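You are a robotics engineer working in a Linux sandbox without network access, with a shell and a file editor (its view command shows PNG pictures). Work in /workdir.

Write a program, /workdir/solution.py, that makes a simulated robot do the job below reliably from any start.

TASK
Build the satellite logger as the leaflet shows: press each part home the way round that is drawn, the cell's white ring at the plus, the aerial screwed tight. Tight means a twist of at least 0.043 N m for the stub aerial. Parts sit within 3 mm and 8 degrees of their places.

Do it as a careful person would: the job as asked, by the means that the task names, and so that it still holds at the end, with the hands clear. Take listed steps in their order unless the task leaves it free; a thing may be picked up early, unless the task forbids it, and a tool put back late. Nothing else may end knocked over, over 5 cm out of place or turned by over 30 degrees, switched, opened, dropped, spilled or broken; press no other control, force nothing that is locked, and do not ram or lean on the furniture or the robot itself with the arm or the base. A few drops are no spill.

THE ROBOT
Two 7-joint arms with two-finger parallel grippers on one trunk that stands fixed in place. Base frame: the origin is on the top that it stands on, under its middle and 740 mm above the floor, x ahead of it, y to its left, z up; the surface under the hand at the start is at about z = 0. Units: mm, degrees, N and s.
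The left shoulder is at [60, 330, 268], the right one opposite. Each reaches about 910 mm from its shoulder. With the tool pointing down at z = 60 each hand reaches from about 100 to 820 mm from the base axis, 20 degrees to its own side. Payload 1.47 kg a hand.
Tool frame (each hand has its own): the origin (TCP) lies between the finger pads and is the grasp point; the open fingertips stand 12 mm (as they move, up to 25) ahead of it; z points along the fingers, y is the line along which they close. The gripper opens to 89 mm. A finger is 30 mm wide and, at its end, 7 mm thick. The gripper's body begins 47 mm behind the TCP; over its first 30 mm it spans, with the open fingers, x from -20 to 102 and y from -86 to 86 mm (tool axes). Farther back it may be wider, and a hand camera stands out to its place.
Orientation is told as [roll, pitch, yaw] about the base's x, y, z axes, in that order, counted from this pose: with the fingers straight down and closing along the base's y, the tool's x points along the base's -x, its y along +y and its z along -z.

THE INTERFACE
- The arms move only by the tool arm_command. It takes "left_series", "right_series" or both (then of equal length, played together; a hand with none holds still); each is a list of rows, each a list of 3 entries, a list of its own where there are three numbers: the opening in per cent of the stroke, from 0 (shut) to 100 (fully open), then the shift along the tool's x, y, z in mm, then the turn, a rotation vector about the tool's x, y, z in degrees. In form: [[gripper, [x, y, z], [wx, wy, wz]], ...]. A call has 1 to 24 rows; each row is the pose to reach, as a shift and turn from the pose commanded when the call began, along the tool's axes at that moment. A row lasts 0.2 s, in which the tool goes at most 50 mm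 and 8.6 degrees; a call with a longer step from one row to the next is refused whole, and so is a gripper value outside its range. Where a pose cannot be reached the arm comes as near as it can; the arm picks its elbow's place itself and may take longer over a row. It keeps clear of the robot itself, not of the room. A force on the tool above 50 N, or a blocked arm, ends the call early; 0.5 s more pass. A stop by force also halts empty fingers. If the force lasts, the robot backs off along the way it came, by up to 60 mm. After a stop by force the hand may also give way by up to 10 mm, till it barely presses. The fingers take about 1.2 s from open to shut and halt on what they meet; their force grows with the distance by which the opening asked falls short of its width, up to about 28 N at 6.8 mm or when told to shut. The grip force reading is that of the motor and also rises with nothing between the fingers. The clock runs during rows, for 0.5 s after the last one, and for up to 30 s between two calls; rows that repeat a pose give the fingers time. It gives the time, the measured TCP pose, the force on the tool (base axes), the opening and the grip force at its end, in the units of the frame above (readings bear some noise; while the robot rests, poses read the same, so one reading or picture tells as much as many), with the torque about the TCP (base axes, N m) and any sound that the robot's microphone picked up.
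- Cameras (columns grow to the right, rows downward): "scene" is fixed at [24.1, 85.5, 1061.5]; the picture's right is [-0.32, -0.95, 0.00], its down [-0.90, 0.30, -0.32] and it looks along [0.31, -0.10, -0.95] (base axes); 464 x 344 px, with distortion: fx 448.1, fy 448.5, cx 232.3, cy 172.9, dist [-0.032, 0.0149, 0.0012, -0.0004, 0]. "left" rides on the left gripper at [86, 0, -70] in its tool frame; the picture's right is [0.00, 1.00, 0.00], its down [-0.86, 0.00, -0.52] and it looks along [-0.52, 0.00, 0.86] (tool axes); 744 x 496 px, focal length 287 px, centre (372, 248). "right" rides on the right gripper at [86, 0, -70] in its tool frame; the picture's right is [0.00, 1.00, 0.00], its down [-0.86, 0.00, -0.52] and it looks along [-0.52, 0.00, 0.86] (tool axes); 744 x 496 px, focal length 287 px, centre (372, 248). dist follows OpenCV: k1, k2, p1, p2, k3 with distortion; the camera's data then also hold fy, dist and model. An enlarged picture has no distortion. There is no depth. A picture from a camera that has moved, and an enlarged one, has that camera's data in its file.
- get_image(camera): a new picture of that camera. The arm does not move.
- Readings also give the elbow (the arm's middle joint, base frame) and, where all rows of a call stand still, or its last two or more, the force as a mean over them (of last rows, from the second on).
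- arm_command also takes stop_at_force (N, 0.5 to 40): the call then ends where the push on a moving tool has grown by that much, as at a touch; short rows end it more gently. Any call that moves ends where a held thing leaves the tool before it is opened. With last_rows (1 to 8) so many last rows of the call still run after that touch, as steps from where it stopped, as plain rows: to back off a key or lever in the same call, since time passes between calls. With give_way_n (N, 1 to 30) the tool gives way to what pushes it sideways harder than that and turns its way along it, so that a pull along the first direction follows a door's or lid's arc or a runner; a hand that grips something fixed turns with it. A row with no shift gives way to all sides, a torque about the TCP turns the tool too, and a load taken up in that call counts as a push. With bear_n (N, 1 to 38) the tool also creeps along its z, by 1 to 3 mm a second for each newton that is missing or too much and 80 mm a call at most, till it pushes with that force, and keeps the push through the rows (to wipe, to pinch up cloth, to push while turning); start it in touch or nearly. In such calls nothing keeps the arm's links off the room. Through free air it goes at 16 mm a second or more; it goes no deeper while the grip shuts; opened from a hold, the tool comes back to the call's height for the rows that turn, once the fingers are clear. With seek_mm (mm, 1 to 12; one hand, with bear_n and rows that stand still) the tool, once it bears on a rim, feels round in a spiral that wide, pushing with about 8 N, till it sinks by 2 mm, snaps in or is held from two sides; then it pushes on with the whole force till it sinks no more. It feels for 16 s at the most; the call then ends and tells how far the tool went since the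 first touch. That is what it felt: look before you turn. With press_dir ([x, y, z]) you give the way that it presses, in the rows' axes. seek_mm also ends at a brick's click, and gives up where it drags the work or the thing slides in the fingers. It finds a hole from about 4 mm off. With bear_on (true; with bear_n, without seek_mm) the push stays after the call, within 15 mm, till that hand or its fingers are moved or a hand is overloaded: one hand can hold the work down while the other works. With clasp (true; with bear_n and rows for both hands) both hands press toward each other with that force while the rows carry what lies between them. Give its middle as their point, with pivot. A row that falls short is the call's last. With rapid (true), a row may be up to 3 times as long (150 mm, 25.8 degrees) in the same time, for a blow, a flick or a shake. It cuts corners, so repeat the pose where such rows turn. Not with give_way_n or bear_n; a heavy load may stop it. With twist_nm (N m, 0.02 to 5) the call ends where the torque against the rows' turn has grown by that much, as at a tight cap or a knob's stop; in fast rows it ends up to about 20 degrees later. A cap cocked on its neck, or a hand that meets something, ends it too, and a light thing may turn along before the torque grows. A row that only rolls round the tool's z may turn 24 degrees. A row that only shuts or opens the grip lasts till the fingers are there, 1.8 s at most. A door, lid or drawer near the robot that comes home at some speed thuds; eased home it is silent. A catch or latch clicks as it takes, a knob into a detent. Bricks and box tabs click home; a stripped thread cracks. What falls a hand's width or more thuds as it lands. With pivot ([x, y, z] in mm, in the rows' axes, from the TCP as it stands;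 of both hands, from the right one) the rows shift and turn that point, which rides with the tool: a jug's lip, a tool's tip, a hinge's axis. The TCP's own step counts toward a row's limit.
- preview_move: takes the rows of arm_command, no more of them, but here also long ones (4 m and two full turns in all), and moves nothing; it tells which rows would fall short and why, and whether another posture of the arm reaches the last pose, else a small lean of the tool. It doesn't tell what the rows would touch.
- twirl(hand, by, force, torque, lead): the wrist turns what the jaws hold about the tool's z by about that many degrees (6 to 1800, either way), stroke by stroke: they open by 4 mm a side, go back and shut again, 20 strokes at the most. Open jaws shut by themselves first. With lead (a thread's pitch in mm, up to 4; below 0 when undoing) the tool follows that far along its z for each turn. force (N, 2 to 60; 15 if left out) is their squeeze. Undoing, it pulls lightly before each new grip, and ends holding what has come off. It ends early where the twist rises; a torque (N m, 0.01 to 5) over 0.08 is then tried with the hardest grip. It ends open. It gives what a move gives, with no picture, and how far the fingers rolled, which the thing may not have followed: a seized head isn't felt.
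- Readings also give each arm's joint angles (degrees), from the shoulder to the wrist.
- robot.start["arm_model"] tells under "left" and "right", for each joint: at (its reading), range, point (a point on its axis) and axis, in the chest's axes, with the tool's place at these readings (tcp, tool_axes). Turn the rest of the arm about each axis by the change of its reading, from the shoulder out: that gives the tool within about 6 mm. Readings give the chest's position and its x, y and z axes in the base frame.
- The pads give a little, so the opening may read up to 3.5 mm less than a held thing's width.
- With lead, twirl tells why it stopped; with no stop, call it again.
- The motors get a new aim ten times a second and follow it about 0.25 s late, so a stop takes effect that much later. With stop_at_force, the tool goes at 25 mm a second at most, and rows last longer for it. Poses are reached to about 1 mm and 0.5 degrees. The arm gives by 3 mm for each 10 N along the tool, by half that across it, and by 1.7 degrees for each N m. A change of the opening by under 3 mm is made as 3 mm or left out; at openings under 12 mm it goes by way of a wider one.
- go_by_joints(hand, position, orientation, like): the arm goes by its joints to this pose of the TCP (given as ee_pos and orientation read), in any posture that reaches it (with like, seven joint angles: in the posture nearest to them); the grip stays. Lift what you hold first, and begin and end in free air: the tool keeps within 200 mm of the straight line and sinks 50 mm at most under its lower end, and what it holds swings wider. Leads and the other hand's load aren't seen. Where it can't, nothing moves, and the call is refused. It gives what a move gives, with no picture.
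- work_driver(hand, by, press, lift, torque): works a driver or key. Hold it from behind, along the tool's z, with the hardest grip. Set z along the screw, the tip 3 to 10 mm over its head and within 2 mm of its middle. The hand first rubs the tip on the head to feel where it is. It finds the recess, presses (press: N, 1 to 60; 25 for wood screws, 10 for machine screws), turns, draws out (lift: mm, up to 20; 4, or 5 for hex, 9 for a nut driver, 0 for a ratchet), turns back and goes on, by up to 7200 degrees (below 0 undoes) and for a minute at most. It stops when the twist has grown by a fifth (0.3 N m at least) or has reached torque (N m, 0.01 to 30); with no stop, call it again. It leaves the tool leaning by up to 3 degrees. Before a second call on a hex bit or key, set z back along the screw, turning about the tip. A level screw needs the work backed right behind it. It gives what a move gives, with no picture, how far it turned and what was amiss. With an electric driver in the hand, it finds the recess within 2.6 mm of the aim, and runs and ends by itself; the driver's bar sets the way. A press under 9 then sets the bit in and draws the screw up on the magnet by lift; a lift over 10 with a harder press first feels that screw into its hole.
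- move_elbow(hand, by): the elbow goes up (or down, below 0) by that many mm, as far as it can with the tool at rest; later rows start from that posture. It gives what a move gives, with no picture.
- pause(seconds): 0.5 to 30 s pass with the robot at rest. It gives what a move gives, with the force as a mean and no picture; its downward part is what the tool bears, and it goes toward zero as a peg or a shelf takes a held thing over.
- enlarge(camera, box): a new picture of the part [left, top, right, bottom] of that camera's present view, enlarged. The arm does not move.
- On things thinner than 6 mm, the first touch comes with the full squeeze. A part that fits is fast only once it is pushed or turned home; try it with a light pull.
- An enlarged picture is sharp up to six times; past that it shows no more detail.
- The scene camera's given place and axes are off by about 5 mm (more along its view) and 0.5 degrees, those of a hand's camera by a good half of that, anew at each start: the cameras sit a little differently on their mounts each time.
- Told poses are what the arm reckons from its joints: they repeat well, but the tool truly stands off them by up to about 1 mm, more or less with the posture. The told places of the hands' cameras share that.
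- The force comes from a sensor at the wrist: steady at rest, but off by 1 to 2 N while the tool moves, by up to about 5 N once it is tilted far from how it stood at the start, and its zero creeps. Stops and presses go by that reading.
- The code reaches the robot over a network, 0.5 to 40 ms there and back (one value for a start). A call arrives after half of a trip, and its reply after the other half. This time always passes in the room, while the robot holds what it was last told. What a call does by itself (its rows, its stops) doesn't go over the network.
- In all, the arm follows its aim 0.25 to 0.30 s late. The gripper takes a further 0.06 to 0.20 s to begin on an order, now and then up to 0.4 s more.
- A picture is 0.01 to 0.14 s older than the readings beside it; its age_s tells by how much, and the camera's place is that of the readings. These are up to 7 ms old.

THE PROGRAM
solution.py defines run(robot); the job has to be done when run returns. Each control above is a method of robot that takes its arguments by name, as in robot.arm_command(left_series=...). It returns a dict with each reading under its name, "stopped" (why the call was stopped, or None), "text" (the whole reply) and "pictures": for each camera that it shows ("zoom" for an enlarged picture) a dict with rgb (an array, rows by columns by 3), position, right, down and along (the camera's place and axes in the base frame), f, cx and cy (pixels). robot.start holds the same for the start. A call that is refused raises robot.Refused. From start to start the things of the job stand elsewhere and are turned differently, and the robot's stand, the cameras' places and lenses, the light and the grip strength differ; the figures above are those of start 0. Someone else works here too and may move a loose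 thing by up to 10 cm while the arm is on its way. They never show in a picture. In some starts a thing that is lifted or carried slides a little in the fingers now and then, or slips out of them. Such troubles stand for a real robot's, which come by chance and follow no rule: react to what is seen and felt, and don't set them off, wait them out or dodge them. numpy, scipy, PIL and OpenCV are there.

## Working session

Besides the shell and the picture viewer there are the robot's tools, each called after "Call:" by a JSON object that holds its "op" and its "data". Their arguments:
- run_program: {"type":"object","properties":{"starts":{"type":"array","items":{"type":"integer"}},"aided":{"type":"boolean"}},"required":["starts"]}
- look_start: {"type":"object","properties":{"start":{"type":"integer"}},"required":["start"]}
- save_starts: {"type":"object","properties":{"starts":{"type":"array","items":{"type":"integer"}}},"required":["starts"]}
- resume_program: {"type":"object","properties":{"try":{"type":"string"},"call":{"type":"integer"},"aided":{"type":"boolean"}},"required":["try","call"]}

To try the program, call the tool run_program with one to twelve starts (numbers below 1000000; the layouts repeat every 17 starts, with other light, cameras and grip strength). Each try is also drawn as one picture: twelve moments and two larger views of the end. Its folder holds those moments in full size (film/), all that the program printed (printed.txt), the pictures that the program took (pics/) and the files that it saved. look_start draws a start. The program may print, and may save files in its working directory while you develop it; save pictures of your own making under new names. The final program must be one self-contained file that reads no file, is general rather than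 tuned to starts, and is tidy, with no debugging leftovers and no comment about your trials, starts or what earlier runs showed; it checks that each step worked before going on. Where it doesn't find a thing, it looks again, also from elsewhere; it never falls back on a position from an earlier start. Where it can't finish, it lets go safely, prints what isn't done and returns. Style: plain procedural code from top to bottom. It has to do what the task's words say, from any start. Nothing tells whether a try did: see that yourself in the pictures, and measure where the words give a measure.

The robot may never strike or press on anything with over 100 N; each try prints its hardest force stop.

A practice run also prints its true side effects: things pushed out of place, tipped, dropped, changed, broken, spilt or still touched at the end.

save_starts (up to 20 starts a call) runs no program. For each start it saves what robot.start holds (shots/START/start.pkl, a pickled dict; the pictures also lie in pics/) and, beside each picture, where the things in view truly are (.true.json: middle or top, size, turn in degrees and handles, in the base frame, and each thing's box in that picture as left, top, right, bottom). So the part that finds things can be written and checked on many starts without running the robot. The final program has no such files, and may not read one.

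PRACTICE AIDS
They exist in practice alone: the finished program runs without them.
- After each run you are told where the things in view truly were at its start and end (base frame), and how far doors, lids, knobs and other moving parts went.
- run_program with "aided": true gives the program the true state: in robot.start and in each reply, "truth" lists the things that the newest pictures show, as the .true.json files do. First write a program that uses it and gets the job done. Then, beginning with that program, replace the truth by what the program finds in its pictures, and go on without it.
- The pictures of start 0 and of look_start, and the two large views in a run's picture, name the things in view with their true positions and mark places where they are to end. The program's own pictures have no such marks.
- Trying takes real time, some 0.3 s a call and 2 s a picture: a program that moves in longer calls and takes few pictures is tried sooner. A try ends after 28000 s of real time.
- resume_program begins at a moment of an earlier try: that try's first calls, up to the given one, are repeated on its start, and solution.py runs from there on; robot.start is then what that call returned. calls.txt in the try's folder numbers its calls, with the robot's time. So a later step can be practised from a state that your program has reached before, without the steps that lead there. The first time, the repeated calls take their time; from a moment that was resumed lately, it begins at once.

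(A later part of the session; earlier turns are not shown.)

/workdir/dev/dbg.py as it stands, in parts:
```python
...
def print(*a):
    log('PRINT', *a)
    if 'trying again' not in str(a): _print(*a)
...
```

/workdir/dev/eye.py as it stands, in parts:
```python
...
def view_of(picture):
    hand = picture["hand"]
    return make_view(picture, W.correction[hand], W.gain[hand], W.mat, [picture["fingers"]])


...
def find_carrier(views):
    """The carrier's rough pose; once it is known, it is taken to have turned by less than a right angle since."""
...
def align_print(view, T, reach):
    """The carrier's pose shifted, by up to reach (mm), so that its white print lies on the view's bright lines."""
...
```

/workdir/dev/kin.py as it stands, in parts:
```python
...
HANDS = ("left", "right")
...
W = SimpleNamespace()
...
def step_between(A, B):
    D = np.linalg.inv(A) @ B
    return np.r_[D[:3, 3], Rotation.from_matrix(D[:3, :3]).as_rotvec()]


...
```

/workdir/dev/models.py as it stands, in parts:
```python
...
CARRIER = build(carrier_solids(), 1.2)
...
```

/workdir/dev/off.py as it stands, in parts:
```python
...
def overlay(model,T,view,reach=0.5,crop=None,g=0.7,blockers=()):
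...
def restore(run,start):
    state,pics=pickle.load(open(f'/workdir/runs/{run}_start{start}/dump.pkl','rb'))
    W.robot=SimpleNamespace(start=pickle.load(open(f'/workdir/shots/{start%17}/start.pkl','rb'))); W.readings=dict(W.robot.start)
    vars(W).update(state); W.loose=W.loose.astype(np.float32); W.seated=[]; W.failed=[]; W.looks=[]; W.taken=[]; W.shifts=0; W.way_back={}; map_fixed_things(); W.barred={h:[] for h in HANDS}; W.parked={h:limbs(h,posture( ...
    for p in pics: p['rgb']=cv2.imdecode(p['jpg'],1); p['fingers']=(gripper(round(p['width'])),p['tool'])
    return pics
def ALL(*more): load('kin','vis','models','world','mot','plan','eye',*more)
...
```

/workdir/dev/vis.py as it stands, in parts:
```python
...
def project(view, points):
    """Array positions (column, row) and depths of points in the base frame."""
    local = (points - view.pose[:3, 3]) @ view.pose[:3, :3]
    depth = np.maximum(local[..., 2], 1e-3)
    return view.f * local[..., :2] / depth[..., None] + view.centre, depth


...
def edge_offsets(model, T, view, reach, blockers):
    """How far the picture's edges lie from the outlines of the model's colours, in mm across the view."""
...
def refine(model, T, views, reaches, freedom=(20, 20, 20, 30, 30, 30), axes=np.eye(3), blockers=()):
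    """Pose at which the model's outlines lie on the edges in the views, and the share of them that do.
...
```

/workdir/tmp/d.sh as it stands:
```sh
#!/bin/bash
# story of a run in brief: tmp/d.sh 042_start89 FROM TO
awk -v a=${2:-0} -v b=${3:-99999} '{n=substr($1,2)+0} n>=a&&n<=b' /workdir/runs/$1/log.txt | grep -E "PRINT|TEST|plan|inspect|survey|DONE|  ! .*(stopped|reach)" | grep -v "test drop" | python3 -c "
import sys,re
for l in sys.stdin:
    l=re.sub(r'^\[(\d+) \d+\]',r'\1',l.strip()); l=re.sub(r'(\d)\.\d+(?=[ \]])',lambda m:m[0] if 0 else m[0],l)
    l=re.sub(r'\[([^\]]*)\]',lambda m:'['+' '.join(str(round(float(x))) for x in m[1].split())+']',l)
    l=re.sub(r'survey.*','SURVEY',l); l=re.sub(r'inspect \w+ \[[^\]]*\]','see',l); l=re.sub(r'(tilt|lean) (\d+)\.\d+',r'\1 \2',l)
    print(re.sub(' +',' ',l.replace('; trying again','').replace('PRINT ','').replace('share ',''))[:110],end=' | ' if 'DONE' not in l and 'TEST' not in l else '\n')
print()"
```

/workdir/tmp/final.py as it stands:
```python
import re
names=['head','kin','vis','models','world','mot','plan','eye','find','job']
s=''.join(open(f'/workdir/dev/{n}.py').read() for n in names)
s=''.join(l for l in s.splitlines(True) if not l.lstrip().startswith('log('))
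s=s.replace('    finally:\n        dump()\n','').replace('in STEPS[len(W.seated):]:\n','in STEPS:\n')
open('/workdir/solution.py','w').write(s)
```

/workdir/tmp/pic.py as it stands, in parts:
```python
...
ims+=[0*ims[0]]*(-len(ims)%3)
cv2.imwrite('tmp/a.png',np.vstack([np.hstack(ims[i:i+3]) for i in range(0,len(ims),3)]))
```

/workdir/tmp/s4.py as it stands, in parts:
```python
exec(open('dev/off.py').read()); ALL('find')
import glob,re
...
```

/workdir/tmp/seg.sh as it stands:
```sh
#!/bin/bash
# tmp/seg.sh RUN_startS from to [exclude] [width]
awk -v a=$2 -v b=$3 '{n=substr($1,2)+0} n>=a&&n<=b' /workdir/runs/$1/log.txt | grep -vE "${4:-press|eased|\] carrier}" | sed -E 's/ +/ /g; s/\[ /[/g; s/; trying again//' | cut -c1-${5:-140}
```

```bash
cd /workdir && python3 tmp/final.py; ls runs | grep 047; tmp/d.sh 047_start1014 | cut -c1-2500; echo; tmp/d.sh 047_start1016 220; echo; for r in 037_start47 040_start81 044_start98; do grep -m3 -E "(inspect|plan) controller" runs/$r/log.txt | cut -c1-150; done
```

```text
047_start1009
047_start1010
047_start1011
047_start1012
047_start1013
047_start1014
047_start1015
047_start1016
047_start1017
047_start1018
047_start1019
047_start1021
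44 the carrier board does not show clearly | 100 SURVEY | 109 see [329 26 14] evidence 0.95 tilt 90 | 109 plan terminal left turn 9.01 lean 25 to tilt 0 [337 35 16] | 153 see [337 35 19] evidence 0.95 tilt 0 | 153 plan terminal left seat 0.88 lean 0 to tilt 0 [197 -51 41] | 197 SURVEY | 233 SURVEY | 269 SURVEY | 273 ! go_by_joints stopped (left hand): the held thing left the tool; the commanded pose is now the measured o | 273 terminal: the arm did not get through | 283 see [226 342 8] evidence 0.0 tilt 78 | 311 SURVEY | 323 see [32 443 46] evidence -0.06 tilt 26 | 333 see [85 470 35] evidence -0.06 tilt 23 | 345 see [366 -474 8] evidence 0.78 tilt 89 | 345 plan terminal right shift 40.68 lean 0 to tilt 89 [375 -236 16] | 383 see [373 -229 16] evidence 0.83 tilt 90 | 383 plan terminal right turn 7.37 lean 30 to tilt 0 [376 -223 16] | 418 see [377 -223 20] evidence 0.98 tilt 0 | 418 plan terminal right seat 0.79 lean 0 to tilt 0 [197 -51 41] | 448 DONE terminal
460 see [207 -333 18] evidence 0.45 tilt 150 | 470 see [291 235 17] evidence 0.45 tilt 135 | 479 see [332 106 15] evidence 0.34 tilt 11 | 488 see [332 175 18] evidence 0.15 tilt 164 | 516 SURVEY | 528 see [253 -670 22] evidence 0.38 tilt 156 | 536 see [266 -572 8] evidence 0.0 tilt 74 | 549 see [279 253 16] evidence 0.48 tilt 157 | 558 see [344 284 22] evidence 0.25 tilt 32 | 572 see [207 -334 18] evidence 0.49 tilt 136 | 581 see [329 -173 24] evidence 0.23 tilt 9 | 590 see [448 -161 9] evidence 0.13 tilt 19 | 617 SURVEY | 629 see [428 -710 31] evidence -0.03 tilt 22 | 638 see [391 -284 21] evidence 0.06 tilt 144 | 646 see [301 -694 15] evidence -0.02 tilt 18 | 655 see [323 -239 16] evidence 0.03 tilt 137 | 664 see [246 -262 14] evidence 0.14 tilt 33 | 676 see [281 42 16] evidence 0.18 tilt 10 | 685 see [331 106 18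] evidence 0.36 tilt 20 | 697 see [289 -304 26] evidence 0.12 tilt 149 | 709 see [328 -176 22] evidence 0.24 tilt 24 | 718 see [428 -7 21] evidence 0.07 tilt 24 | 727 see [200 -190 20] evidence 0.1 tilt 30 | 756 SURVEY | 768 see [476 -356 14] evidence 0.16 tilt 19 | 779 see [294 233 17] evidence 0.57 tilt 108 | 788 see [335 179 15] evidence 0.16 tilt 132 | 799 see [207 -334 17] evidence 0.46 tilt 125 | 808 see [262 108 19] evidence 0.12 tilt 159 | 817 see [325 -317 16] evidence 0.05 tilt 136 | 827 see [328 107 14] evidence 0.32 tilt 4 | 837 see [244 -270 20] evidence 0.11 tilt 26 | 848 see [339 279 13] evidence 0.3 tilt 2 | 858 see [247 187 21] evidence 0.15 tilt 21 | 871 see [323 -379 20] evidence 0.09 tilt 157 | 880 see [324 -177 22] evidence 0.27 tilt 18 | 888 see [425 -6 11] evidence 0.15 tilt 16 | 897 see [448 -159 21] evidence 0.08 tilt 20 | 907 see [206 -197 9] evidence 0.09 tilt 16 | 907 Stopped: the terminal is nowhere to be seen. Not done: terminal, cell, receiver, controller, radio, sensor | 

253 DONE terminal
266 see [345 -243 20] evidence 0.88 tilt 90 | 266 plan cell right seat 1.2 lean 0 to tilt 0 [316 -59 44] | 292 DONE cell
302 see [333 266 20] evidence 0.81 tilt 1 | 302 plan receiver left seat 0.67 lean 1 to tilt 0 [283 12 42] | 340 DONE receiver
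351 see [68 240 7] evidence 0.73 tilt 0 | 351 plan controller left shift 9.9 lean 45 to tilt 0 [320 190 17] | 364 controller: the fingers did not close on it | 377 see [44 260 8] evidence 0.71 tilt 0 | 377 controller: no way to grip it | 387 see [44 260 7] evidence 0.71 tilt 0 | 387 controller: no way to grip it | 397 see [44 260 8] evidence 0.73 tilt 0 | 397 controller: no way to grip it | 407 see [44 260 8] evidence 0.71 tilt 0 | 407 controller: no way to grip it | 417 see [44 260 8] evidence 0.72 tilt 0 | 417 controller: no way to grip it | 427 see [44 260 8] evidence 0.72 tilt 0 | 427 controller: no way to grip it | 437 see [44 260 7] evidence 0.72 tilt 0 | 437 controller: no way to grip it | 447 see [44 260 7] evidence 0.73 tilt 0 | 447 controller: no way to grip it | 457 see [44 260 8] evidence 0.74 tilt 0 | 457 controller: no way to grip it | 467 see [44 260 7] evidence 0.72 tilt 0 | 467 controller: no way to grip it | 477 see [44 260 8] evidence 0.71 tilt 0 | 477 controller: no way to grip it | 487 see [44 260 7] evidence 0.72 tilt 0 | 487 controller: no way to grip it | 497 see [44 260 8] evidence 0.73 tilt 0 | 497 controller: no way to grip it | 507 see [44 260 8] evidence 0.72 tilt 0 | 507 controller: no way to grip it | 517 see [44 260 8] evidence 0.72 tilt 0 | 517 controller: no way to grip it | 518 Stopped: all attempts at the controller failed. Not done: controller, radio, sensor, display, memory, char | 

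[350 570] inspect controller [ 71.25 238.83   3.19] [ 69.67 238.33   4.3 ] evidence 0.77 tilt 1.42
[350 570] plan controller left shift 8.66 lean 30.0 to tilt 1.42 [319.86 190.2   16.41]
[390 638] inspect controller [320.92 188.52  13.12] [321.56 189.34  14.64] evidence 0.74 tilt 0.43
```

```bash
cd /workdir && tmp/seg.sh 047_start1014 0 275 "press|eased" 170; echo; tmp/seg.sh 047_start1016 340 380 "press|eased" 170; tmp/d.sh 047_start1017; tmp/d.sh 047_start1018;  tmp/d.sh 047_start1019; ls -la runs/047_start1009 runs/047_start1021; tail -3 runs/047_start1009/*.txt
```

```text
[44 82] PRINT the carrier board does not show clearly
[100 202] survey [337.98 -67.38 -0. ] [316.65 -99.89 31.5 ] [508.02 -47.78 0.01]
[109 235] inspect terminal [329.79 26.16 12.35] [328.56 25.56 14.17] evidence 0.95 tilt 90.74
[109 235] plan terminal left turn 9.01 lean 25.75 to tilt 0.0 [337. 35.01 15.5 ]
[116 256] pre [1.8 -0.4 1.4 -0.7 0. -0.5] 0.93
[122 263] at [0.8 0.4 0.6 0.2 0.1 0.2] p [321.7 10.9 38.1] f [0.2 0.5 0.8] tq [-0.13, 0.06, 0.0] w 25.6
[123 265] shut p [321.8 11.2 38. ] f [0.4 0.7 0.9] tq [-0.14, 0.05, 0.0] w 16.7 16.9
[128 276] held [-3.3 -1.5 2.9 -0. -1.2 -0. ] mid [-3.83 -1.46 2.82] 0.82 plain 0.7
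[140 290] down [0.2 1. -1.9 0.2 -0.2 0.3] p [349. 58.6 36.2] f [0.2 1.5 2.7] tq [-0.07, 0.07, -0.04] w 16.7
[153 312] inspect terminal [337.67 35.7 17.55] [337.47 35.3 19.27] evidence 0.95 tilt 0.38
[153 312] plan terminal left seat 0.88 lean 0.38 to tilt 0.19 [196.71 -51.1 41.38]
[157 324] pre [0.7 2.2 0.1 -0.1 0.2 -0.1] 0.89
[163 331] at [0. -0. -1. -0.1 -0.2 0. ] p [339.2 36.8 43.1] f [0.1 0.3 0.5] tq [-0.05, 0.05, 0.0] w 22.0
[164 332] shut p [339.1 37. 42.9] f [-0.2 0.3 0.6] tq [-0.05, -0.01, -0.01] w 13.1 12.8
[169 340] held [-0.3 -0.3 0. -0. -0. 0. ] mid [-0.34 -0.32 0. ] 0.67 plain 0.66
[169 340] carrier [-0.4 0.6 -0.2 -0. -0. 0.2] 0.28
[197 397] survey [338.38 -67.11 -0. ] [316.65 -99.89 31.5 ] [508.02 -47.78 0.01]
[204 422] held [-0.1 -0.2 3. 0. -0. 0. ] mid [-0.08 -0.21 3. ] 0.69 plain 0.63
[204 422] carrier [0.6 0.8 -0.1 -0. -0. 0.2] 0.3
[233 476] survey [338.52 -67.53 -0. ] [316.65 -99.89 31.5 ] [508.02 -47.78 0.01]
[240 500] held [-0.8 -0.1 3. 0. 0. -0. ] mid [-0.75 -0.06 3. ] 0.7 plain 0.51
[240 500] carrier [4. -6.8 -4.8 0. 0. 0.4] 0.3
[269 555] survey [338.01 -67.39 -0.01] [316.65 -99.89 31.5 ] [508.02 -47.78 0.01]
[273 577] ! go_by_joints stopped (left hand): the held thing left the tool; the commanded pose is now the measured one 
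[273 577] PRINT terminal: the arm did not get through
[273 577] trouble p [259.3 392.5 491.1] f [1.8 1.6 -3.2] tq [-0.18, 0.23, -0.01] w 0.0
[274 578] ! arm_command None heard: thud, thud

[340 610] carrier [-0.6 0. 0.5 -0. -0. -0. ] 0.82
[340 610] gap [-0.3 -0. 1.1 0.5 -0.9 -0.5] 0.59
[340 610] DONE receiver
[351 642] inspect controller [68.51 240.81 6.25] [68.42 239.72 7.25] evidence 0.73 tilt 0.96
[351 642] plan controller left shift 9.9 lean 45.0 to tilt 0.96 [319.89 190.21 16.98]
[356 659] pre [-0.6 0.2 -0.8 0. -0.5 0.3] 0.69
[362 666] at [0.2 -0. -0.3 0.4 0.2 0.1] p [74.3 228.7 29.3] f [0.1 0.3 0.1] tq [-0.04, 0.0, 0.03] w 64.8
[363 668] shut p [74.7 229.1 28.8] f [-0.3 -0.2 0. ] tq [0.02, -0.03, -0.03] w 0.0 52.0
[364 670] PRINT controller: the fingers did not close on it
[364 670] trouble p [74.7 229.1 28.7] f [-0.2 0. 0.1] tq [-0.01, -0.04, -0.02] w 65.1
[377 693] inspect controller [68.42 239.72 7.25] [44.26 259.98 7.71] evidence 0.71 tilt 0.41
[377 693] PRINT controller: no way to grip it
[377 693] trouble p [97.8 158.2 269.8] f [-0.4 0.3 0.6] tq [-0.03, -0.05, 0.0] w 88.8
54 SURVEY | 62 see [367 -526 14] evidence 0.9 tilt 90 | 62 plan terminal right shift 15.04 lean 15 to tilt 90 [426 -337 15] | 95 see [420 -331 14] evidence 0.95 tilt 90 | 95 plan terminal right turn 8.61 lean 50 to tilt 0 [437 -195 16] | 132 see [437 -194 20] evidence 1.01 tilt 0 | 132 plan terminal right seat 0.67 lean 0 to tilt 0 [373 -56 42] | 164 DONE terminal
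174 see [504 -217 8] evidence 0.88 tilt 90 | 174 plan terminal right shift 14.66 lean 0 to tilt 90 [438 -158 16] | 211 see [437 -165 17] evidence 0.84 tilt 89 | 211 plan terminal right turn 7.28 lean 29 to tilt 0 [436 -19 16] | 247 see [436 -19 20] evidence 0.97 tilt 0 | 247 plan terminal right seat 0.72 lean 0 to tilt 0 [374 -102 41] | 293 DONE terminal
304 see [437 -418 17] evidence 0.89 tilt 89 | 304 plan cell right seat 1.14 lean 0 to tilt 0 [368 -211 44] | 333 DONE cell
344 see [167 -88 11] evidence 0.77 tilt 1 | 344 plan receiver right seat 0.73 lean 1 to tilt 0 [332 -139 42] | 377 DONE receiver
388 see [96 -112 7] evidence 0.75 tilt 0 | 388 plan controller right shift 6.43 lean 15 to tilt 0 [385 8 16] | 422 see [384 9 15] evidence 0.78 tilt 0 | 422 plan controller right seat 1.02 lean 0 to tilt 0 [334 -86 42] | 455 DONE controller
468 see [127 173 8] evidence 0.98 tilt 0 | 468 plan radio left shift 5.55 lean 15 to tilt 0 [384 7 16] | 506 see [385 8 16] evidence 1.0 tilt 0 | 506 plan radio right seat 0.62 lean 0 to tilt 0 [316 -235 42] | 542 DONE radio
553 see [333 7 19] evidence 0.89 tilt 0 | 553 plan sensor right seat 0.36 lean 0 to tilt 0 [322 -188 42] | 588 DONE sensor
599 see [253 77 20] evidence 0.81 tilt 0 | 599 plan display right seat 0.72 lean 0 to tilt 0 [270 -146 42] | 630 DONE display
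641 see [281 191 16] evidence 0.9 tilt 0 | 641 plan memory right seat 0.6 lean 0 to tilt 0 [266 -86 42] | 677 DONE memory
688 see [215 -450 16] evidence 0.84 tilt 0 | 688 plan charger right shift 4.89 lean 15 to tilt 0 [436 -124 16] | 724 see [437 -125 16] evidence 0.75 tilt 0 | 724 plan charger left seat 1.68 lean 0 to tilt 0 [264 -250 42] | 762 DONE charger
774 see [205 -332 16] evidence 0.93 tilt 122 | 774 plan encoder right shift 17.79 lean 30 to tilt 122 [426 -331 23] | 788 ! arm_command stopped in row 1 (right hand): the held thing left the tool; the commanded pose is now the m | 788 encoder: the arm did not get through | 802 see [218 -333 18] evidence 0.84 tilt 43 | 802 plan encoder right shift 10.54 lean 30 to tilt 43 [424 -336 16] | 837 see [425 -334 19] evidence 0.84 tilt 43 | 837 plan encoder right seat 2.18 lean 43 to tilt 0 [269 -200 42] | 863 DONE encoder
874 see [224 -528 16] evidence 0.78 tilt 0 | 874 plan knob right seat 1.32 lean 0 to tilt 0 [268 -200 54] | 907 DONE knob
917 see [323 -483 35] evidence 0.99 tilt 0 | 917 plan aerial right seat 0.83 lean 0 to tilt 0 [330 -272 38] | 950 DONE aerial

56 SURVEY | 65 see [346 -147 14] evidence 0.85 tilt 90 | 65 plan terminal right turn 11.95 lean 30 to tilt 0 [436 -117 24] | 103 see [436 -117 19] evidence 1.01 tilt 0 | 103 plan terminal right seat 0.85 lean 0 to tilt 0 [373 144 41] | 107 terminal: it no longer lies where it was | 120 see [380 -133 15] evidence 0.42 tilt 131 | 148 SURVEY | 157 see [383 -136 19] evidence 1.01 tilt 0 | 157 plan terminal left seat 0.86 lean 0 to tilt 0 [373 144 41] | 212 DONE terminal
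224 see [397 -338 14] evidence 0.95 tilt 91 | 224 plan terminal right shift 17.45 lean 30 to tilt 91 [432 -134 15] | 263 see [428 -128 14] evidence 0.9 tilt 90 | 263 plan terminal right turn 8.49 lean 25 to tilt 0 [436 -123 16] | 307 see [438 -123 19] evidence 0.98 tilt 0 | 307 plan terminal right seat 0.78 lean 0 to tilt 0 [375 96 41] | 338 DONE terminal
349 see [393 -193 21] evidence 0.92 tilt 89 | 349 plan cell right seat 1.12 lean 0 to tilt 0 [368 -11 44] | 381 DONE cell
394 see [180 96 10] evidence 0.84 tilt 0 | 394 plan receiver left seat 2.24 lean 0 to tilt 0 [332 61 42] | 445 receiver: it does not sit home | 458 see [326 60 46] evidence 0.68 tilt 49 | 458 plan receiver left turn 5.8 lean 39 to tilt 0 [382 208 16] | 498 see [387 208 19] evidence 0.77 tilt 1 | 498 plan receiver left seat 0.4 lean 1 to tilt 0 [333 60 42] | 531 DONE receiver
541 see [389 278 15] evidence 0.77 tilt 0 | 541 plan controller left seat 1.04 lean 0 to tilt 0 [335 112 42] | 570 DONE controller
582 see [212 399 16] evidence 0.94 tilt 0 | 582 plan radio left shift 5.3 lean 15 to tilt 0 [385 206 16] | 621 see [386 206 16] evidence 0.99 tilt 0 | 621 plan radio left seat 0.56 lean 0 to tilt 0 [317 -36 42] | 656 DONE radio
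667 see [334 205 19] evidence 0.85 tilt 0 | 667 plan sensor left seat 0.36 lean 0 to tilt 0 [323 10 42] | 698 DONE sensor
709 see [254 276 20] evidence 0.8 tilt 1 | 709 plan display left shift 5.5 lean 15 to tilt 1 [389 207 17] | 748 see [390 205 16] evidence 0.84 tilt 0 | 748 plan display left seat 0.64 lean 0 to tilt 0 [271 52 42] | 799 DONE display
810 see [112 89 8] evidence 0.96 tilt 0 | 810 plan memory left seat 1.89 lean 0 to tilt 0 [266 112 42] | 867 DONE memory
883 see [62 -150 8] evidence 0.83 tilt 0 | 883 plan charger right shift 6.16 lean 15 to tilt 0 [366 -250 16] | 922 see [367 -250 16] evidence 0.79 tilt 1 | 922 plan charger right seat 7.97 lean 1 to tilt 0 [265 -52 42] | 958 DONE charger
968 see [438 -201 18] evidence 0.92 tilt 111 | 968 plan encoder right turn 11.49 lean 31 to tilt 44 [423 -132 16] | 1003 see [424 -134 19] evidence 0.91 tilt 43 | 1003 plan encoder right seat 1.84 lean 43 to tilt 0 [268 -1 42] | 1032 DONE encoder
1043 see [237 -136 16] evidence 0.77 tilt 0 | 1043 plan knob right seat 0.98 lean 0 to tilt 0 [268 -1 54] | 1115 DONE knob
1126 see [323 -284 35] evidence 0.99 tilt 0 | 1126 plan aerial right seat 0.87 lean 0 to tilt 0 [330 -73 38] | 1167 DONE aerial

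56 SURVEY | 66 see [283 -335 14] evidence 0.42 tilt 140 | 75 see [346 -40 14] evidence 0.87 tilt 90 | 75 plan terminal right turn 8.2 lean 25 to tilt 0 [306 -56 16] | 108 see [307 -57 20] evidence 0.89 tilt 0 | 108 plan terminal right seat 1.0 lean 0 to tilt 0 [241 142 42] | 145 DONE terminal
156 see [283 -336 15] evidence 0.45 tilt 64 | 165 see [175 -160 8] evidence 0.8 tilt 89 | 165 plan terminal right turn 7.43 lean 24 to tilt 0 [309 -56 16] | 176 ! arm_command stopped in row 3 (right hand): the force on the tool changed by as much as was asked; the co | 176 terminal: the fingers met something | 190 see [175 -160 8] evidence 0.84 tilt 89 | 190 plan terminal left turn 8.68 lean 54 to tilt 0 [239 -52 16] | 228 see [237 -51 19] evidence 0.95 tilt 0 | 228 plan terminal left seat 0.8 lean 0 to tilt 0 [287 140 41] | 263 DONE terminal
273 see [358 -256 17] evidence 0.84 tilt 90 | 273 plan cell right shift 5.44 lean 0 to tilt 0 [376 -62 17] | 314 see [374 -65 16] evidence 0.88 tilt 89 | 314 plan cell right seat 1.29 lean 0 to tilt 0 [394 131 44] | 344 DONE cell
357 see [282 332 19] evidence 0.8 tilt 0 | 357 plan receiver right seat 2.02 lean 0 to tilt 0 [321 97 42] | 373 ! go_by_joints stopped (right hand): the held thing left the tool; the commanded pose is now the measured  | 373 receiver: the arm did not get through | 386 see [331 206 23] evidence 0.35 tilt 78 | 416 SURVEY | 428 see [318 323 14] evidence 0.93 tilt 178 | 428 plan receiver left turn 20.93 lean 58 to tilt 68 [380 310 45] | 470 see [378 295 13] evidence 0.96 tilt 178 | 470 plan receiver left turn 19.7 lean 68 to tilt 68 [384 203 28] | 511 see [376 186 14] evidence 0.94 tilt 178 | 511 plan receiver left turn 19.64 lean 68 to tilt 68 [387 202 28] | 553 see [388 206 20] evidence 0.73 tilt 62 | 553 plan receiver left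 turn 6.42 lean 22 to tilt 0 [385 201 16] | 585 see [386 204 19] evidence 0.84 tilt 0 | 585 plan receiver left seat 0.42 lean 0 to tilt 0 [321 97 42] | 633 DONE receiver
645 see [190 325 7] evidence 0.75 tilt 1 | 645 plan controller left shift 6.16 lean 30 to tilt 1 [377 243 16] | 650 controller: it no longer lies where it was | 664 see [173 373 6] evidence 0.29 tilt 120 | 692 SURVEY | 705 see [158 377 8] evidence 0.75 tilt 0 | 705 plan controller left shift 6.08 lean 30 to tilt 0 [374 240 16] | 715 ! arm_command None left hand out of reach, approached as far as the arm can: row 2 (row 2: the arm would m | 740 see [374 241 14] evidence 0.76 tilt 0 | 740 plan controller left seat 1.08 lean 0 to tilt 0 [270 102 42] | 771 DONE controller
782 see [334 348 20] evidence 0.9 tilt 0 | 782 plan radio left seat 0.46 lean 0 to tilt 0 [416 78 42] | 815 DONE radio
826 see [333 208 19] evidence 0.85 tilt 0 | 826 plan sensor left seat 0.36 lean 0 to tilt 0 [371 86 42] | 861 DONE sensor
872 see [253 278 20] evidence 0.86 tilt 0 | 872 plan display left shift 5.2 lean 15 to tilt 0 [388 202 16] | 907 see [388 203 16] evidence 0.86 tilt 1 | 907 plan display left seat 0.57 lean 1 to tilt 0 [327 36 42] | 962 DONE display
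973 see [148 209 8] evidence 0.95 tilt 0 | 973 plan memory left shift 6.15 lean 30 to tilt 0 [385 204 16] | 1008 see [384 204 16] evidence 0.89 tilt 0 | 1008 plan memory left seat 0.33 lean 0 to tilt 0 [267 35 42] | 1041 DONE memory
1056 see [283 -336 16] evidence 0.73 tilt 0 | 1056 plan charger right shift 5.08 lean 15 to tilt 0 [375 -133 16] | 1092 see [376 -133 16] evidence 0.77 tilt 0 | 1092 plan charger right seat 0.37 lean 0 to tilt 0 [430 26 42] | 1123 DONE charger
1134 see [266 -95 18] evidence 0.91 tilt 111 | 1134 plan encoder right turn 11.24 lean 16 to tilt 44 [320 -58 16] | 1174 see [318 -56 18] evidence 0.81 tilt 43 | 1174 plan encoder right seat 2.1 lean 43 to tilt 0 [380 30 42] | 1190 ! arm_command stopped in row 1 (right hand): the held thing left the tool; the commanded pose is now the  | 1190 encoder: the hand met something | 1202 see [403 28 42] evidence 0.83 tilt 111 | 1202 plan encoder right turn 11.37 lean 36 to tilt 44 [389 -57 16] | 1237 see [392 -58 18] evidence 0.81 tilt 43 | 1237 plan encoder right seat 2.02 lean 43 to tilt 0 [380 30 42] | 1272 DONE encoder
1283 see [203 -285 16] evidence 0.79 tilt 1 | 1283 plan knob right shift 5.37 lean 30 to tilt 1 [288 -101 8] | 1319 see [288 -101 16] evidence 0.81 tilt 0 | 1319 plan knob right seat 0.83 lean 0 to tilt 0 [381 30 54] | 1355 DONE knob
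1366 see [324 -284 35] evidence 0.89 tilt 0 | 1366 plan aerial right seat 0.97 lean 0 to tilt 0 [455 89 38] | 1404 DONE aerial

runs/047_start1009:
total 112
drwxr-xr-x   4 agent agent  4096 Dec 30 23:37 .
drwxr-xr-x 126 agent agent  4096 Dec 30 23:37 ..
drwxr-xr-x   2 agent agent  4096 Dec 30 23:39 .link
-rw-r--r--   1 agent agent     0 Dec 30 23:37 log.txt
drwxr-xr-x   2 agent agent  4096 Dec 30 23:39 pics
-rw-r--r--   1 agent agent     0 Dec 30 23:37 printed.txt
-rw-r--r--   1 agent agent 94896 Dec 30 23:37 solution.py

runs/047_start1021:
total 112
drwxr-xr-x   4 agent agent  4096 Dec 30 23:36 .
drwxr-xr-x 126 agent agent  4096 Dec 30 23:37 ..
drwxr-xr-x   2 agent agent  4096 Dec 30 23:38 .link
-rw-r--r--   1 agent agent     0 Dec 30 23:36 log.txt
drwxr-xr-x   2 agent agent  4096 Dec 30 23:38 pics
-rw-r--r--   1 agent agent     0 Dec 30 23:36 printed.txt
-rw-r--r--   1 agent agent 94896 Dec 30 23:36 solution.pytail: option used in invalid context -- 3
```

```bash
cd /workdir && cat > tmp/s5.py <<'E'
exec(open('dev/off.py').read()); ALL('find')
def log(*a): print(*a)
def sb(A, B): return np.round(step_between(A, B) * [1, 1, 1, 57.3, 57.3, 57.3], 1)
pics=restore('047',1014)
print([(p['call'],p['hand'][0]) for p in pics if p['point'] is not None][:30])
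ims=[]
for p in pics:
    if p['point'] is not None and p['call'] in (37,38,39,40,41,42,43,44,169,240,430,431,432,433,434):
        v=view_of(p)
        T,s=refine(CARRIER,W.carrier,[v],(2,2,1.5,1,.6,.6),(2,2,.7,.1,.1,1))
        f=edge_offsets(CARRIER,T,v,0.6,[])
        print(p['call'],p['hand'],sb(W.carrier,T),round(s,2),'w',f.weights.mean().round(2),'n',len(f.weights),'px/mm',v.f/project(v,W.carrier[:3,3])[1],v.rgb.shape)
        ims.append(cv2.resize(overlay(CARRIER,T,v,0.6,g=1),(660,440),interpolation=cv2.INTER_AREA))
ims+=[0*ims[0]]*(len(ims)%2)
cv2.imwrite('tmp/a.png',np.vstack([np.hstack(ims[i:i+2]) for i in range(0,len(ims),2)])[...,::-1])
E
python3 tmp/s5.py; grep -h "\] carrier" runs/047_start1014/log.txt | cut -c1-90
```

```text
[(38, 'l'), (41, 'l'), (44, 'l'), (82, 'l'), (85, 'l'), (88, 'l'), (94, 'r'), (97, 'r'), (100, 'r'), (103, 'r'), (106, 'r'), (109, 'r'), (116, 'l'), (128, 'l'), (147, 'l'), (150, 'l'), (153, 'l'), (157, 'l'), (169, 'l'), (204, 'l'), (240, 'l'), (278, 'l'), (281, 'l'), (283, 'l'), (317, 'l'), (320, 'l'), (323, 'l'), (327, 'l'), (330, 'l'), (333, 'l')]
38 left [ 0.7 -1.1 -0.5  0.1 -0.1  0.2] 0.65 w 0.85 n 3156 px/mm 2.0539186786784445 (496, 744, 3)
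41 left [ 0.8 -0.5 -0.   0.1  0.   0.2] 0.32 w 0.44 n 3338 px/mm 2.0285015570766185 (496, 744, 3)
44 left [ 2.8  1.7 -0.4  0.1  0.1  0.2] 0.68 w 0.91 n 3101 px/mm 2.0376810546324435 (496, 744, 3)
169 left [-0.2  0.9 -0.3  0.  -0.   0.2] 0.28 w 0.32 n 565 px/mm 7.053765121537478 (496, 744, 3)
240 left [-0.1  0.9 -0.1 -0.  -0.   0.1] 0.29 w 0.33 n 570 px/mm 6.968686022622641 (496, 744, 3)
431 right [ 0.3  0.1  0.2  0.  -0.   0. ] 0.87 w 0.88 n 558 px/mm 7.1280810928363945 (496, 744, 3)
[169 340] carrier [-0.4  0.6 -0.2 -0.  -0.   0.2] 0.28
[204 422] carrier [ 0.6  0.8 -0.1 -0.  -0.   0.2] 0.3
[240 500] carrier [ 4.  -6.8 -4.8  0.   0.   0.4] 0.3
[431 911] carrier [ 0.1 -0.3  0.3 -0.  -0.  -0. ] 0.89
[448 930] carrier [ 0.1  0.   0.3 -0.  -0.   0. ] 0.88
```

View /workdir/tmp/a.png

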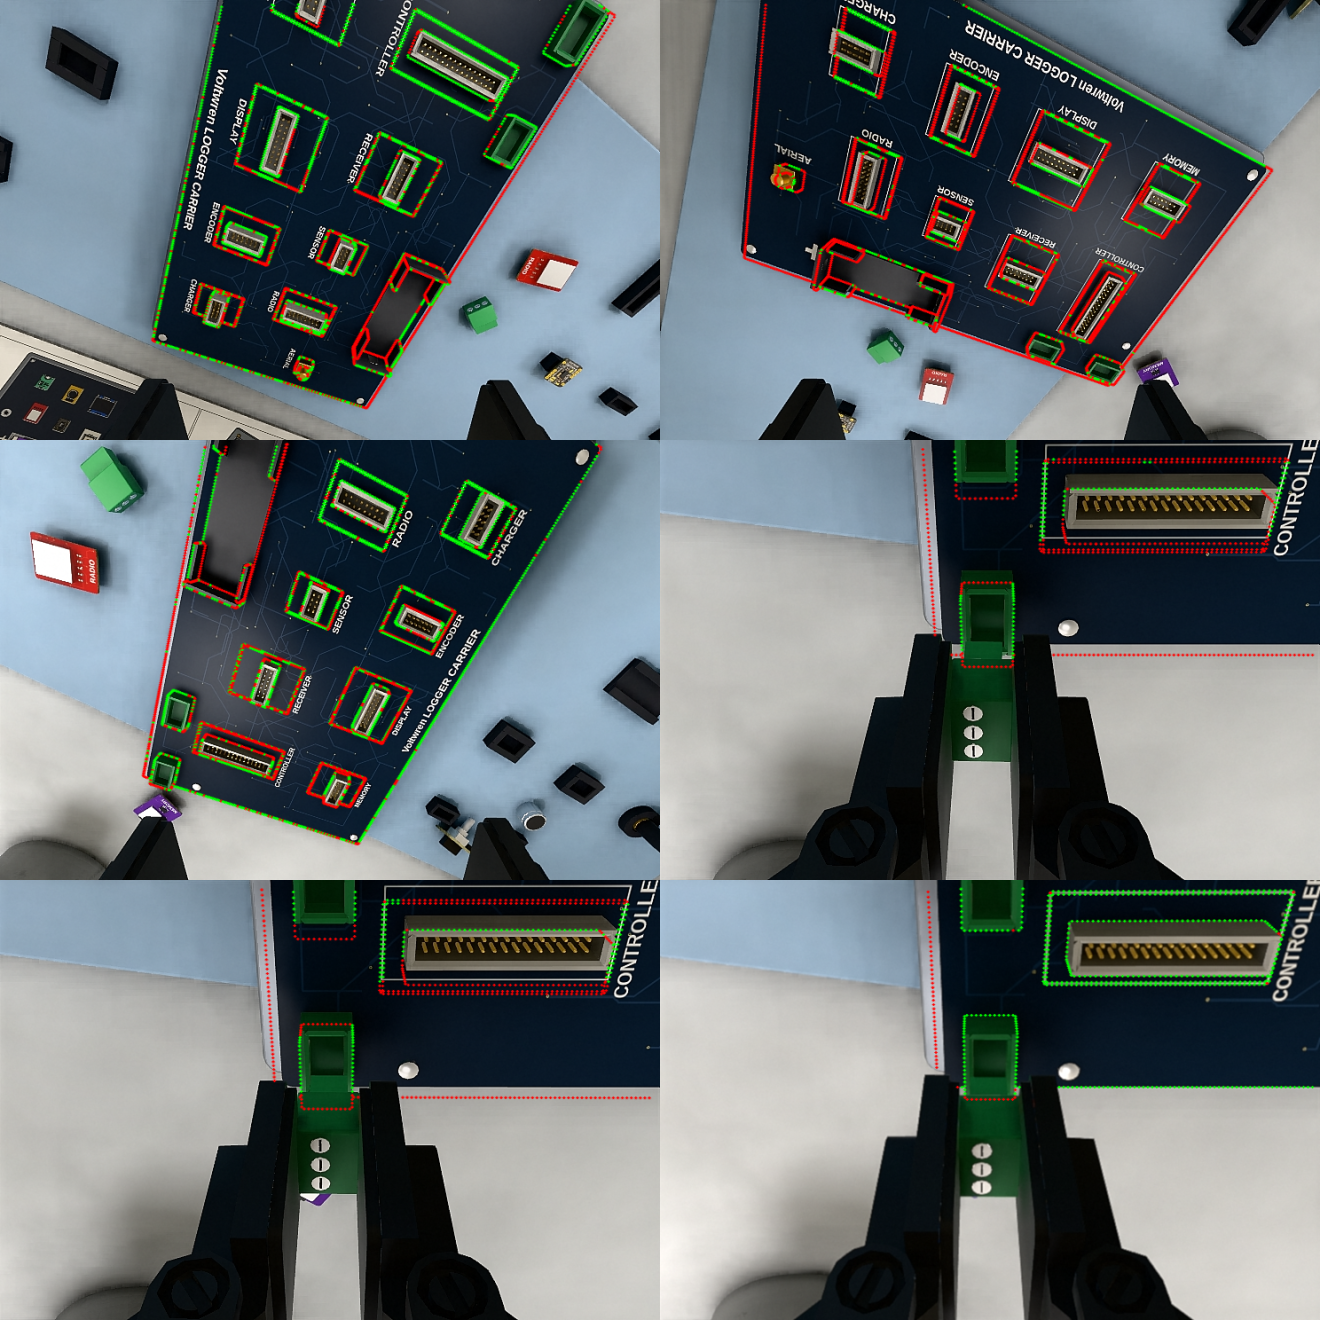

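```bash
cd /workdir && cat > tmp/s6.py <<'E'
exec(open('dev/off.py').read()); ALL('find')
def log(*a): print(*a)
def sb(A, B): return np.round(step_between(A, B) * [1, 1, 1, 57.3, 57.3, 57.3], 1)
pics=restore('047',1014); true=W.carrier; print({h:sb(np.eye(4),W.correction[h]) for h in HANDS})
wide=[p for p in pics if p['point'] is None]
for g,calls in ((0,(38,41,44)),(8,(82,85,88))):
    W.correction={h:np.eye(4) for h in HANDS}; W.carrier=None
    rough=find_carrier([view_of(p) for p in wide[g:g+8]]); print('rough',sb(true,rough))
    for p in pics:
        if p['call'] in calls:
            v=view_of(p); T=align_print(v,rough,10); T2=align_print(v,rough,20)
            A,s=refine(CARRIER,T,[v],(2,2,1.5,1,1,.6),(5,5,5,2,2,2)); B,s2=refine(CARRIER,true,[v],(5,4,3,2,2,1.5,1,1,.6),(5,5,5,2,2,2))
            print(p['call'],sb(true,T),sb(true,T2),'->',sb(true,A),round(s,2),'| best',sb(true,B),round(s2,2))
E
python3 tmp/s6.py; grep -n "def nudge" -A6 dev/kin.py; grep -n "def step_between" -A6 dev/kin.py
```

```text
{'left': array([ 0.8,  2.5, -2.7,  0.1, -0.1, -0.1]), 'right': array([-2.6,  0.4,  1.1, -0.3, -0.2, -0.1])}
rough [ 2.1 -2.7 -0.   0.   0.  -0.1]
49:def nudge(T, step):
50-    """T moved in its own axes by three shifts (mm) and a rotation vector (rad)."""
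51-    return T @ frame(step[:3], Rotation.from_rotvec(step[3:]).as_matrix())
52-
53-
54-def step_between(A, B):
55-    D = np.linalg.inv(A) @ B
54:def step_between(A, B):
55-    D = np.linalg.inv(A) @ B
56-    return np.r_[D[:3, 3], Rotation.from_matrix(D[:3, :3]).as_rotvec()]
57-
58-
59-def angle_between(a, b):
60-    return np.degrees(np.arctan2(np.linalg.norm(np.cross(a, b)), np.dot(a, b)))Traceback (most recent call last):
  File "/workdir/tmp/s6.py", line 11, in <module>
    v=view_of(p); T=align_print(v,rough,10); T2=align_print(v,rough,20)
                                                ~~~~~~~~~~~^^^^^^^^^^^^
  File "<string>", line 123, in align_print
  File "<string>", line 97, in sample
cv2.error: OpenCV(4.12.0) /io/opencv/modules/imgproc/src/imgwarp.cpp:1713: error: (-215:Assertion failed) dst.cols < SHRT_MAX && dst.rows < SHRT_MAX && src.cols < SHRT_MAX && src.rows < SHRT_MAX in function 'remap'
```

```bash
cd /workdir && sed -i 's/T2=align_print(v,rough,20)/T2=align_print(v,rough,15)/' tmp/s6.py && python3 tmp/s6.py
```

```text
{'left': array([ 0.8,  2.5, -2.7,  0.1, -0.1, -0.1]), 'right': array([-2.6,  0.4,  1.1, -0.3, -0.2, -0.1])}
rough [ 2.1 -2.7 -0.   0.   0.  -0.1]
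38 [ 0.2 -1.4 -3.5  0.   0.  -0.1] [ 0.2 -1.4 -4.2  0.   0.  -0.1] -> [ 0.3 -1.5 -4.1  0.4 -0.1  0.2] 0.65 | best [ 0.3 -1.5 -4.1  0.4 -0.1  0.2] 0.65
41 [ 3.3 -0.8 -3.5  0.   0.  -0.1] [ 3.3 -0.8 -4.2  0.   0.  -0.1] -> [ 3.6 -0.9 -3.7  0.2  0.3  0.2] 0.68 | best [ 3.6 -0.9 -3.7  0.2  0.3  0.2] 0.68
44 [ 3.7  2.2 -3.5  0.   0.  -0.1] [ 3.2 -1.8 -4.2  0.   0.  -0.1] -> [ 3.3  2.1 -3.9  0.   0.1  0.1] 0.68 | best [ 3.3  2.1 -3.9  0.   0.1  0.1] 0.68
rough [ 1.9 -3.9 -0.   0.   0.  -0.1]
82 [ 0.2 -1.7 -3.5  0.   0.  -0.1] [ 0.2 -1.7 -2.8  0.   0.  -0.1] -> [ 0.1 -1.2 -3.6  0.5 -0.1  0.2] 0.66 | best [ 0.1 -1.2 -3.6  0.5 -0.1  0.2] 0.66
85 [ 3.3 -1.1 -3.5  0.   0.  -0.1] [ 3.3 -1.1 -4.2  0.   0.  -0.1] -> [ 3.3 -1.3 -3.7  0.2  0.3  0.2] 0.67 | best [ 3.3 -1.3 -3.7  0.2  0.3  0.2] 0.67
88 [ 3.1 -3.1 -4.9  0.   0.  -0.1] [ 3.2 -2.1 -4.2  0.   0.  -0.1] -> [ 3.1 -3.5 -3.9 -0.   0.   0.1] 0.33 | best [ 3.1  1.8 -3.9 -0.   0.   0.1] 0.68
```

```bash
cd /workdir && cat tmp/lf.py; python3 tmp/lf.py 2>&1 | tail -15; grep -h "\] carrier" runs/04[2-7]*/log.txt | awk '{s=$NF; b=int(s*10); h[b]++} END{for(i=0;i<11;i++) print i/10,h[i]}'
```

```text
import pickle,sys,numpy as np
for r in sys.argv[1:]:
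    _,pics=pickle.load(open(f'/workdir/runs/{r}/dump.pkl','rb')); last={}
    for p in pics:
        for t in p['truth']:
            if t['name'] in ('leaflet','carrier board'):
                c=np.r_[t['centre'][:2],t['yaw']]; l=last.get(t['name'])
                if l is not None and np.abs(c-l[1]).max()>1.5: print(r,t['name'],'between',l[0],p['call'],l[1],c)
                last[t['name']]=(p['call'],c)
0 
0.1 
0.2 1
0.3 2
0.4 1
0.5 3
0.6 39
0.7 97
0.8 219
0.9 138
1 
```

```bash
cd /workdir
python3 tmp/lf.py $(cd runs; ls -d 03[89]_* 04[0-467]_* | while read d; do [ -f $d/dump.pkl ] && echo $d; done) 2>&1 | grep carrier | cut -c1-140; grep -E "\] carrier.* 0\.[0-5][0-9]?$" runs/04[2-7]*/log.txt | cut -c1-110
```

```text
042_start89 carrier board between 1636 1653 [358. -22. 176.] [356. -22. 176.]
044_start98 carrier board between 1230 1240 [256. -16. -91.] [254. -15. -92.]
runs/043_start91/log.txt:[1301 2179] carrier [-1.7  0.8  0.3 -0.  -0.  -0.5] 0.41
runs/043_start94/log.txt:[247 409] carrier [ 0.4 -1.8  0.4  0.  -0.  -0.1] 0.54
runs/047_start1014/log.txt:[169 340] carrier [-0.4  0.6 -0.2 -0.  -0.   0.2] 0.28
runs/047_start1014/log.txt:[204 422] carrier [ 0.6  0.8 -0.1 -0.  -0.   0.2] 0.3
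runs/047_start1014/log.txt:[240 500] carrier [ 4.  -6.8 -4.8  0.   0.   0.4] 0.3
runs/047_start1016/log.txt:[214 418] carrier [-0.5 -1.9  0.9 -0.1  0.  -0.3] 0.55
runs/047_start1016/log.txt:[231 437] carrier [-0.1 -1.3  0.5  0.   0.  -0. ] 0.58
```

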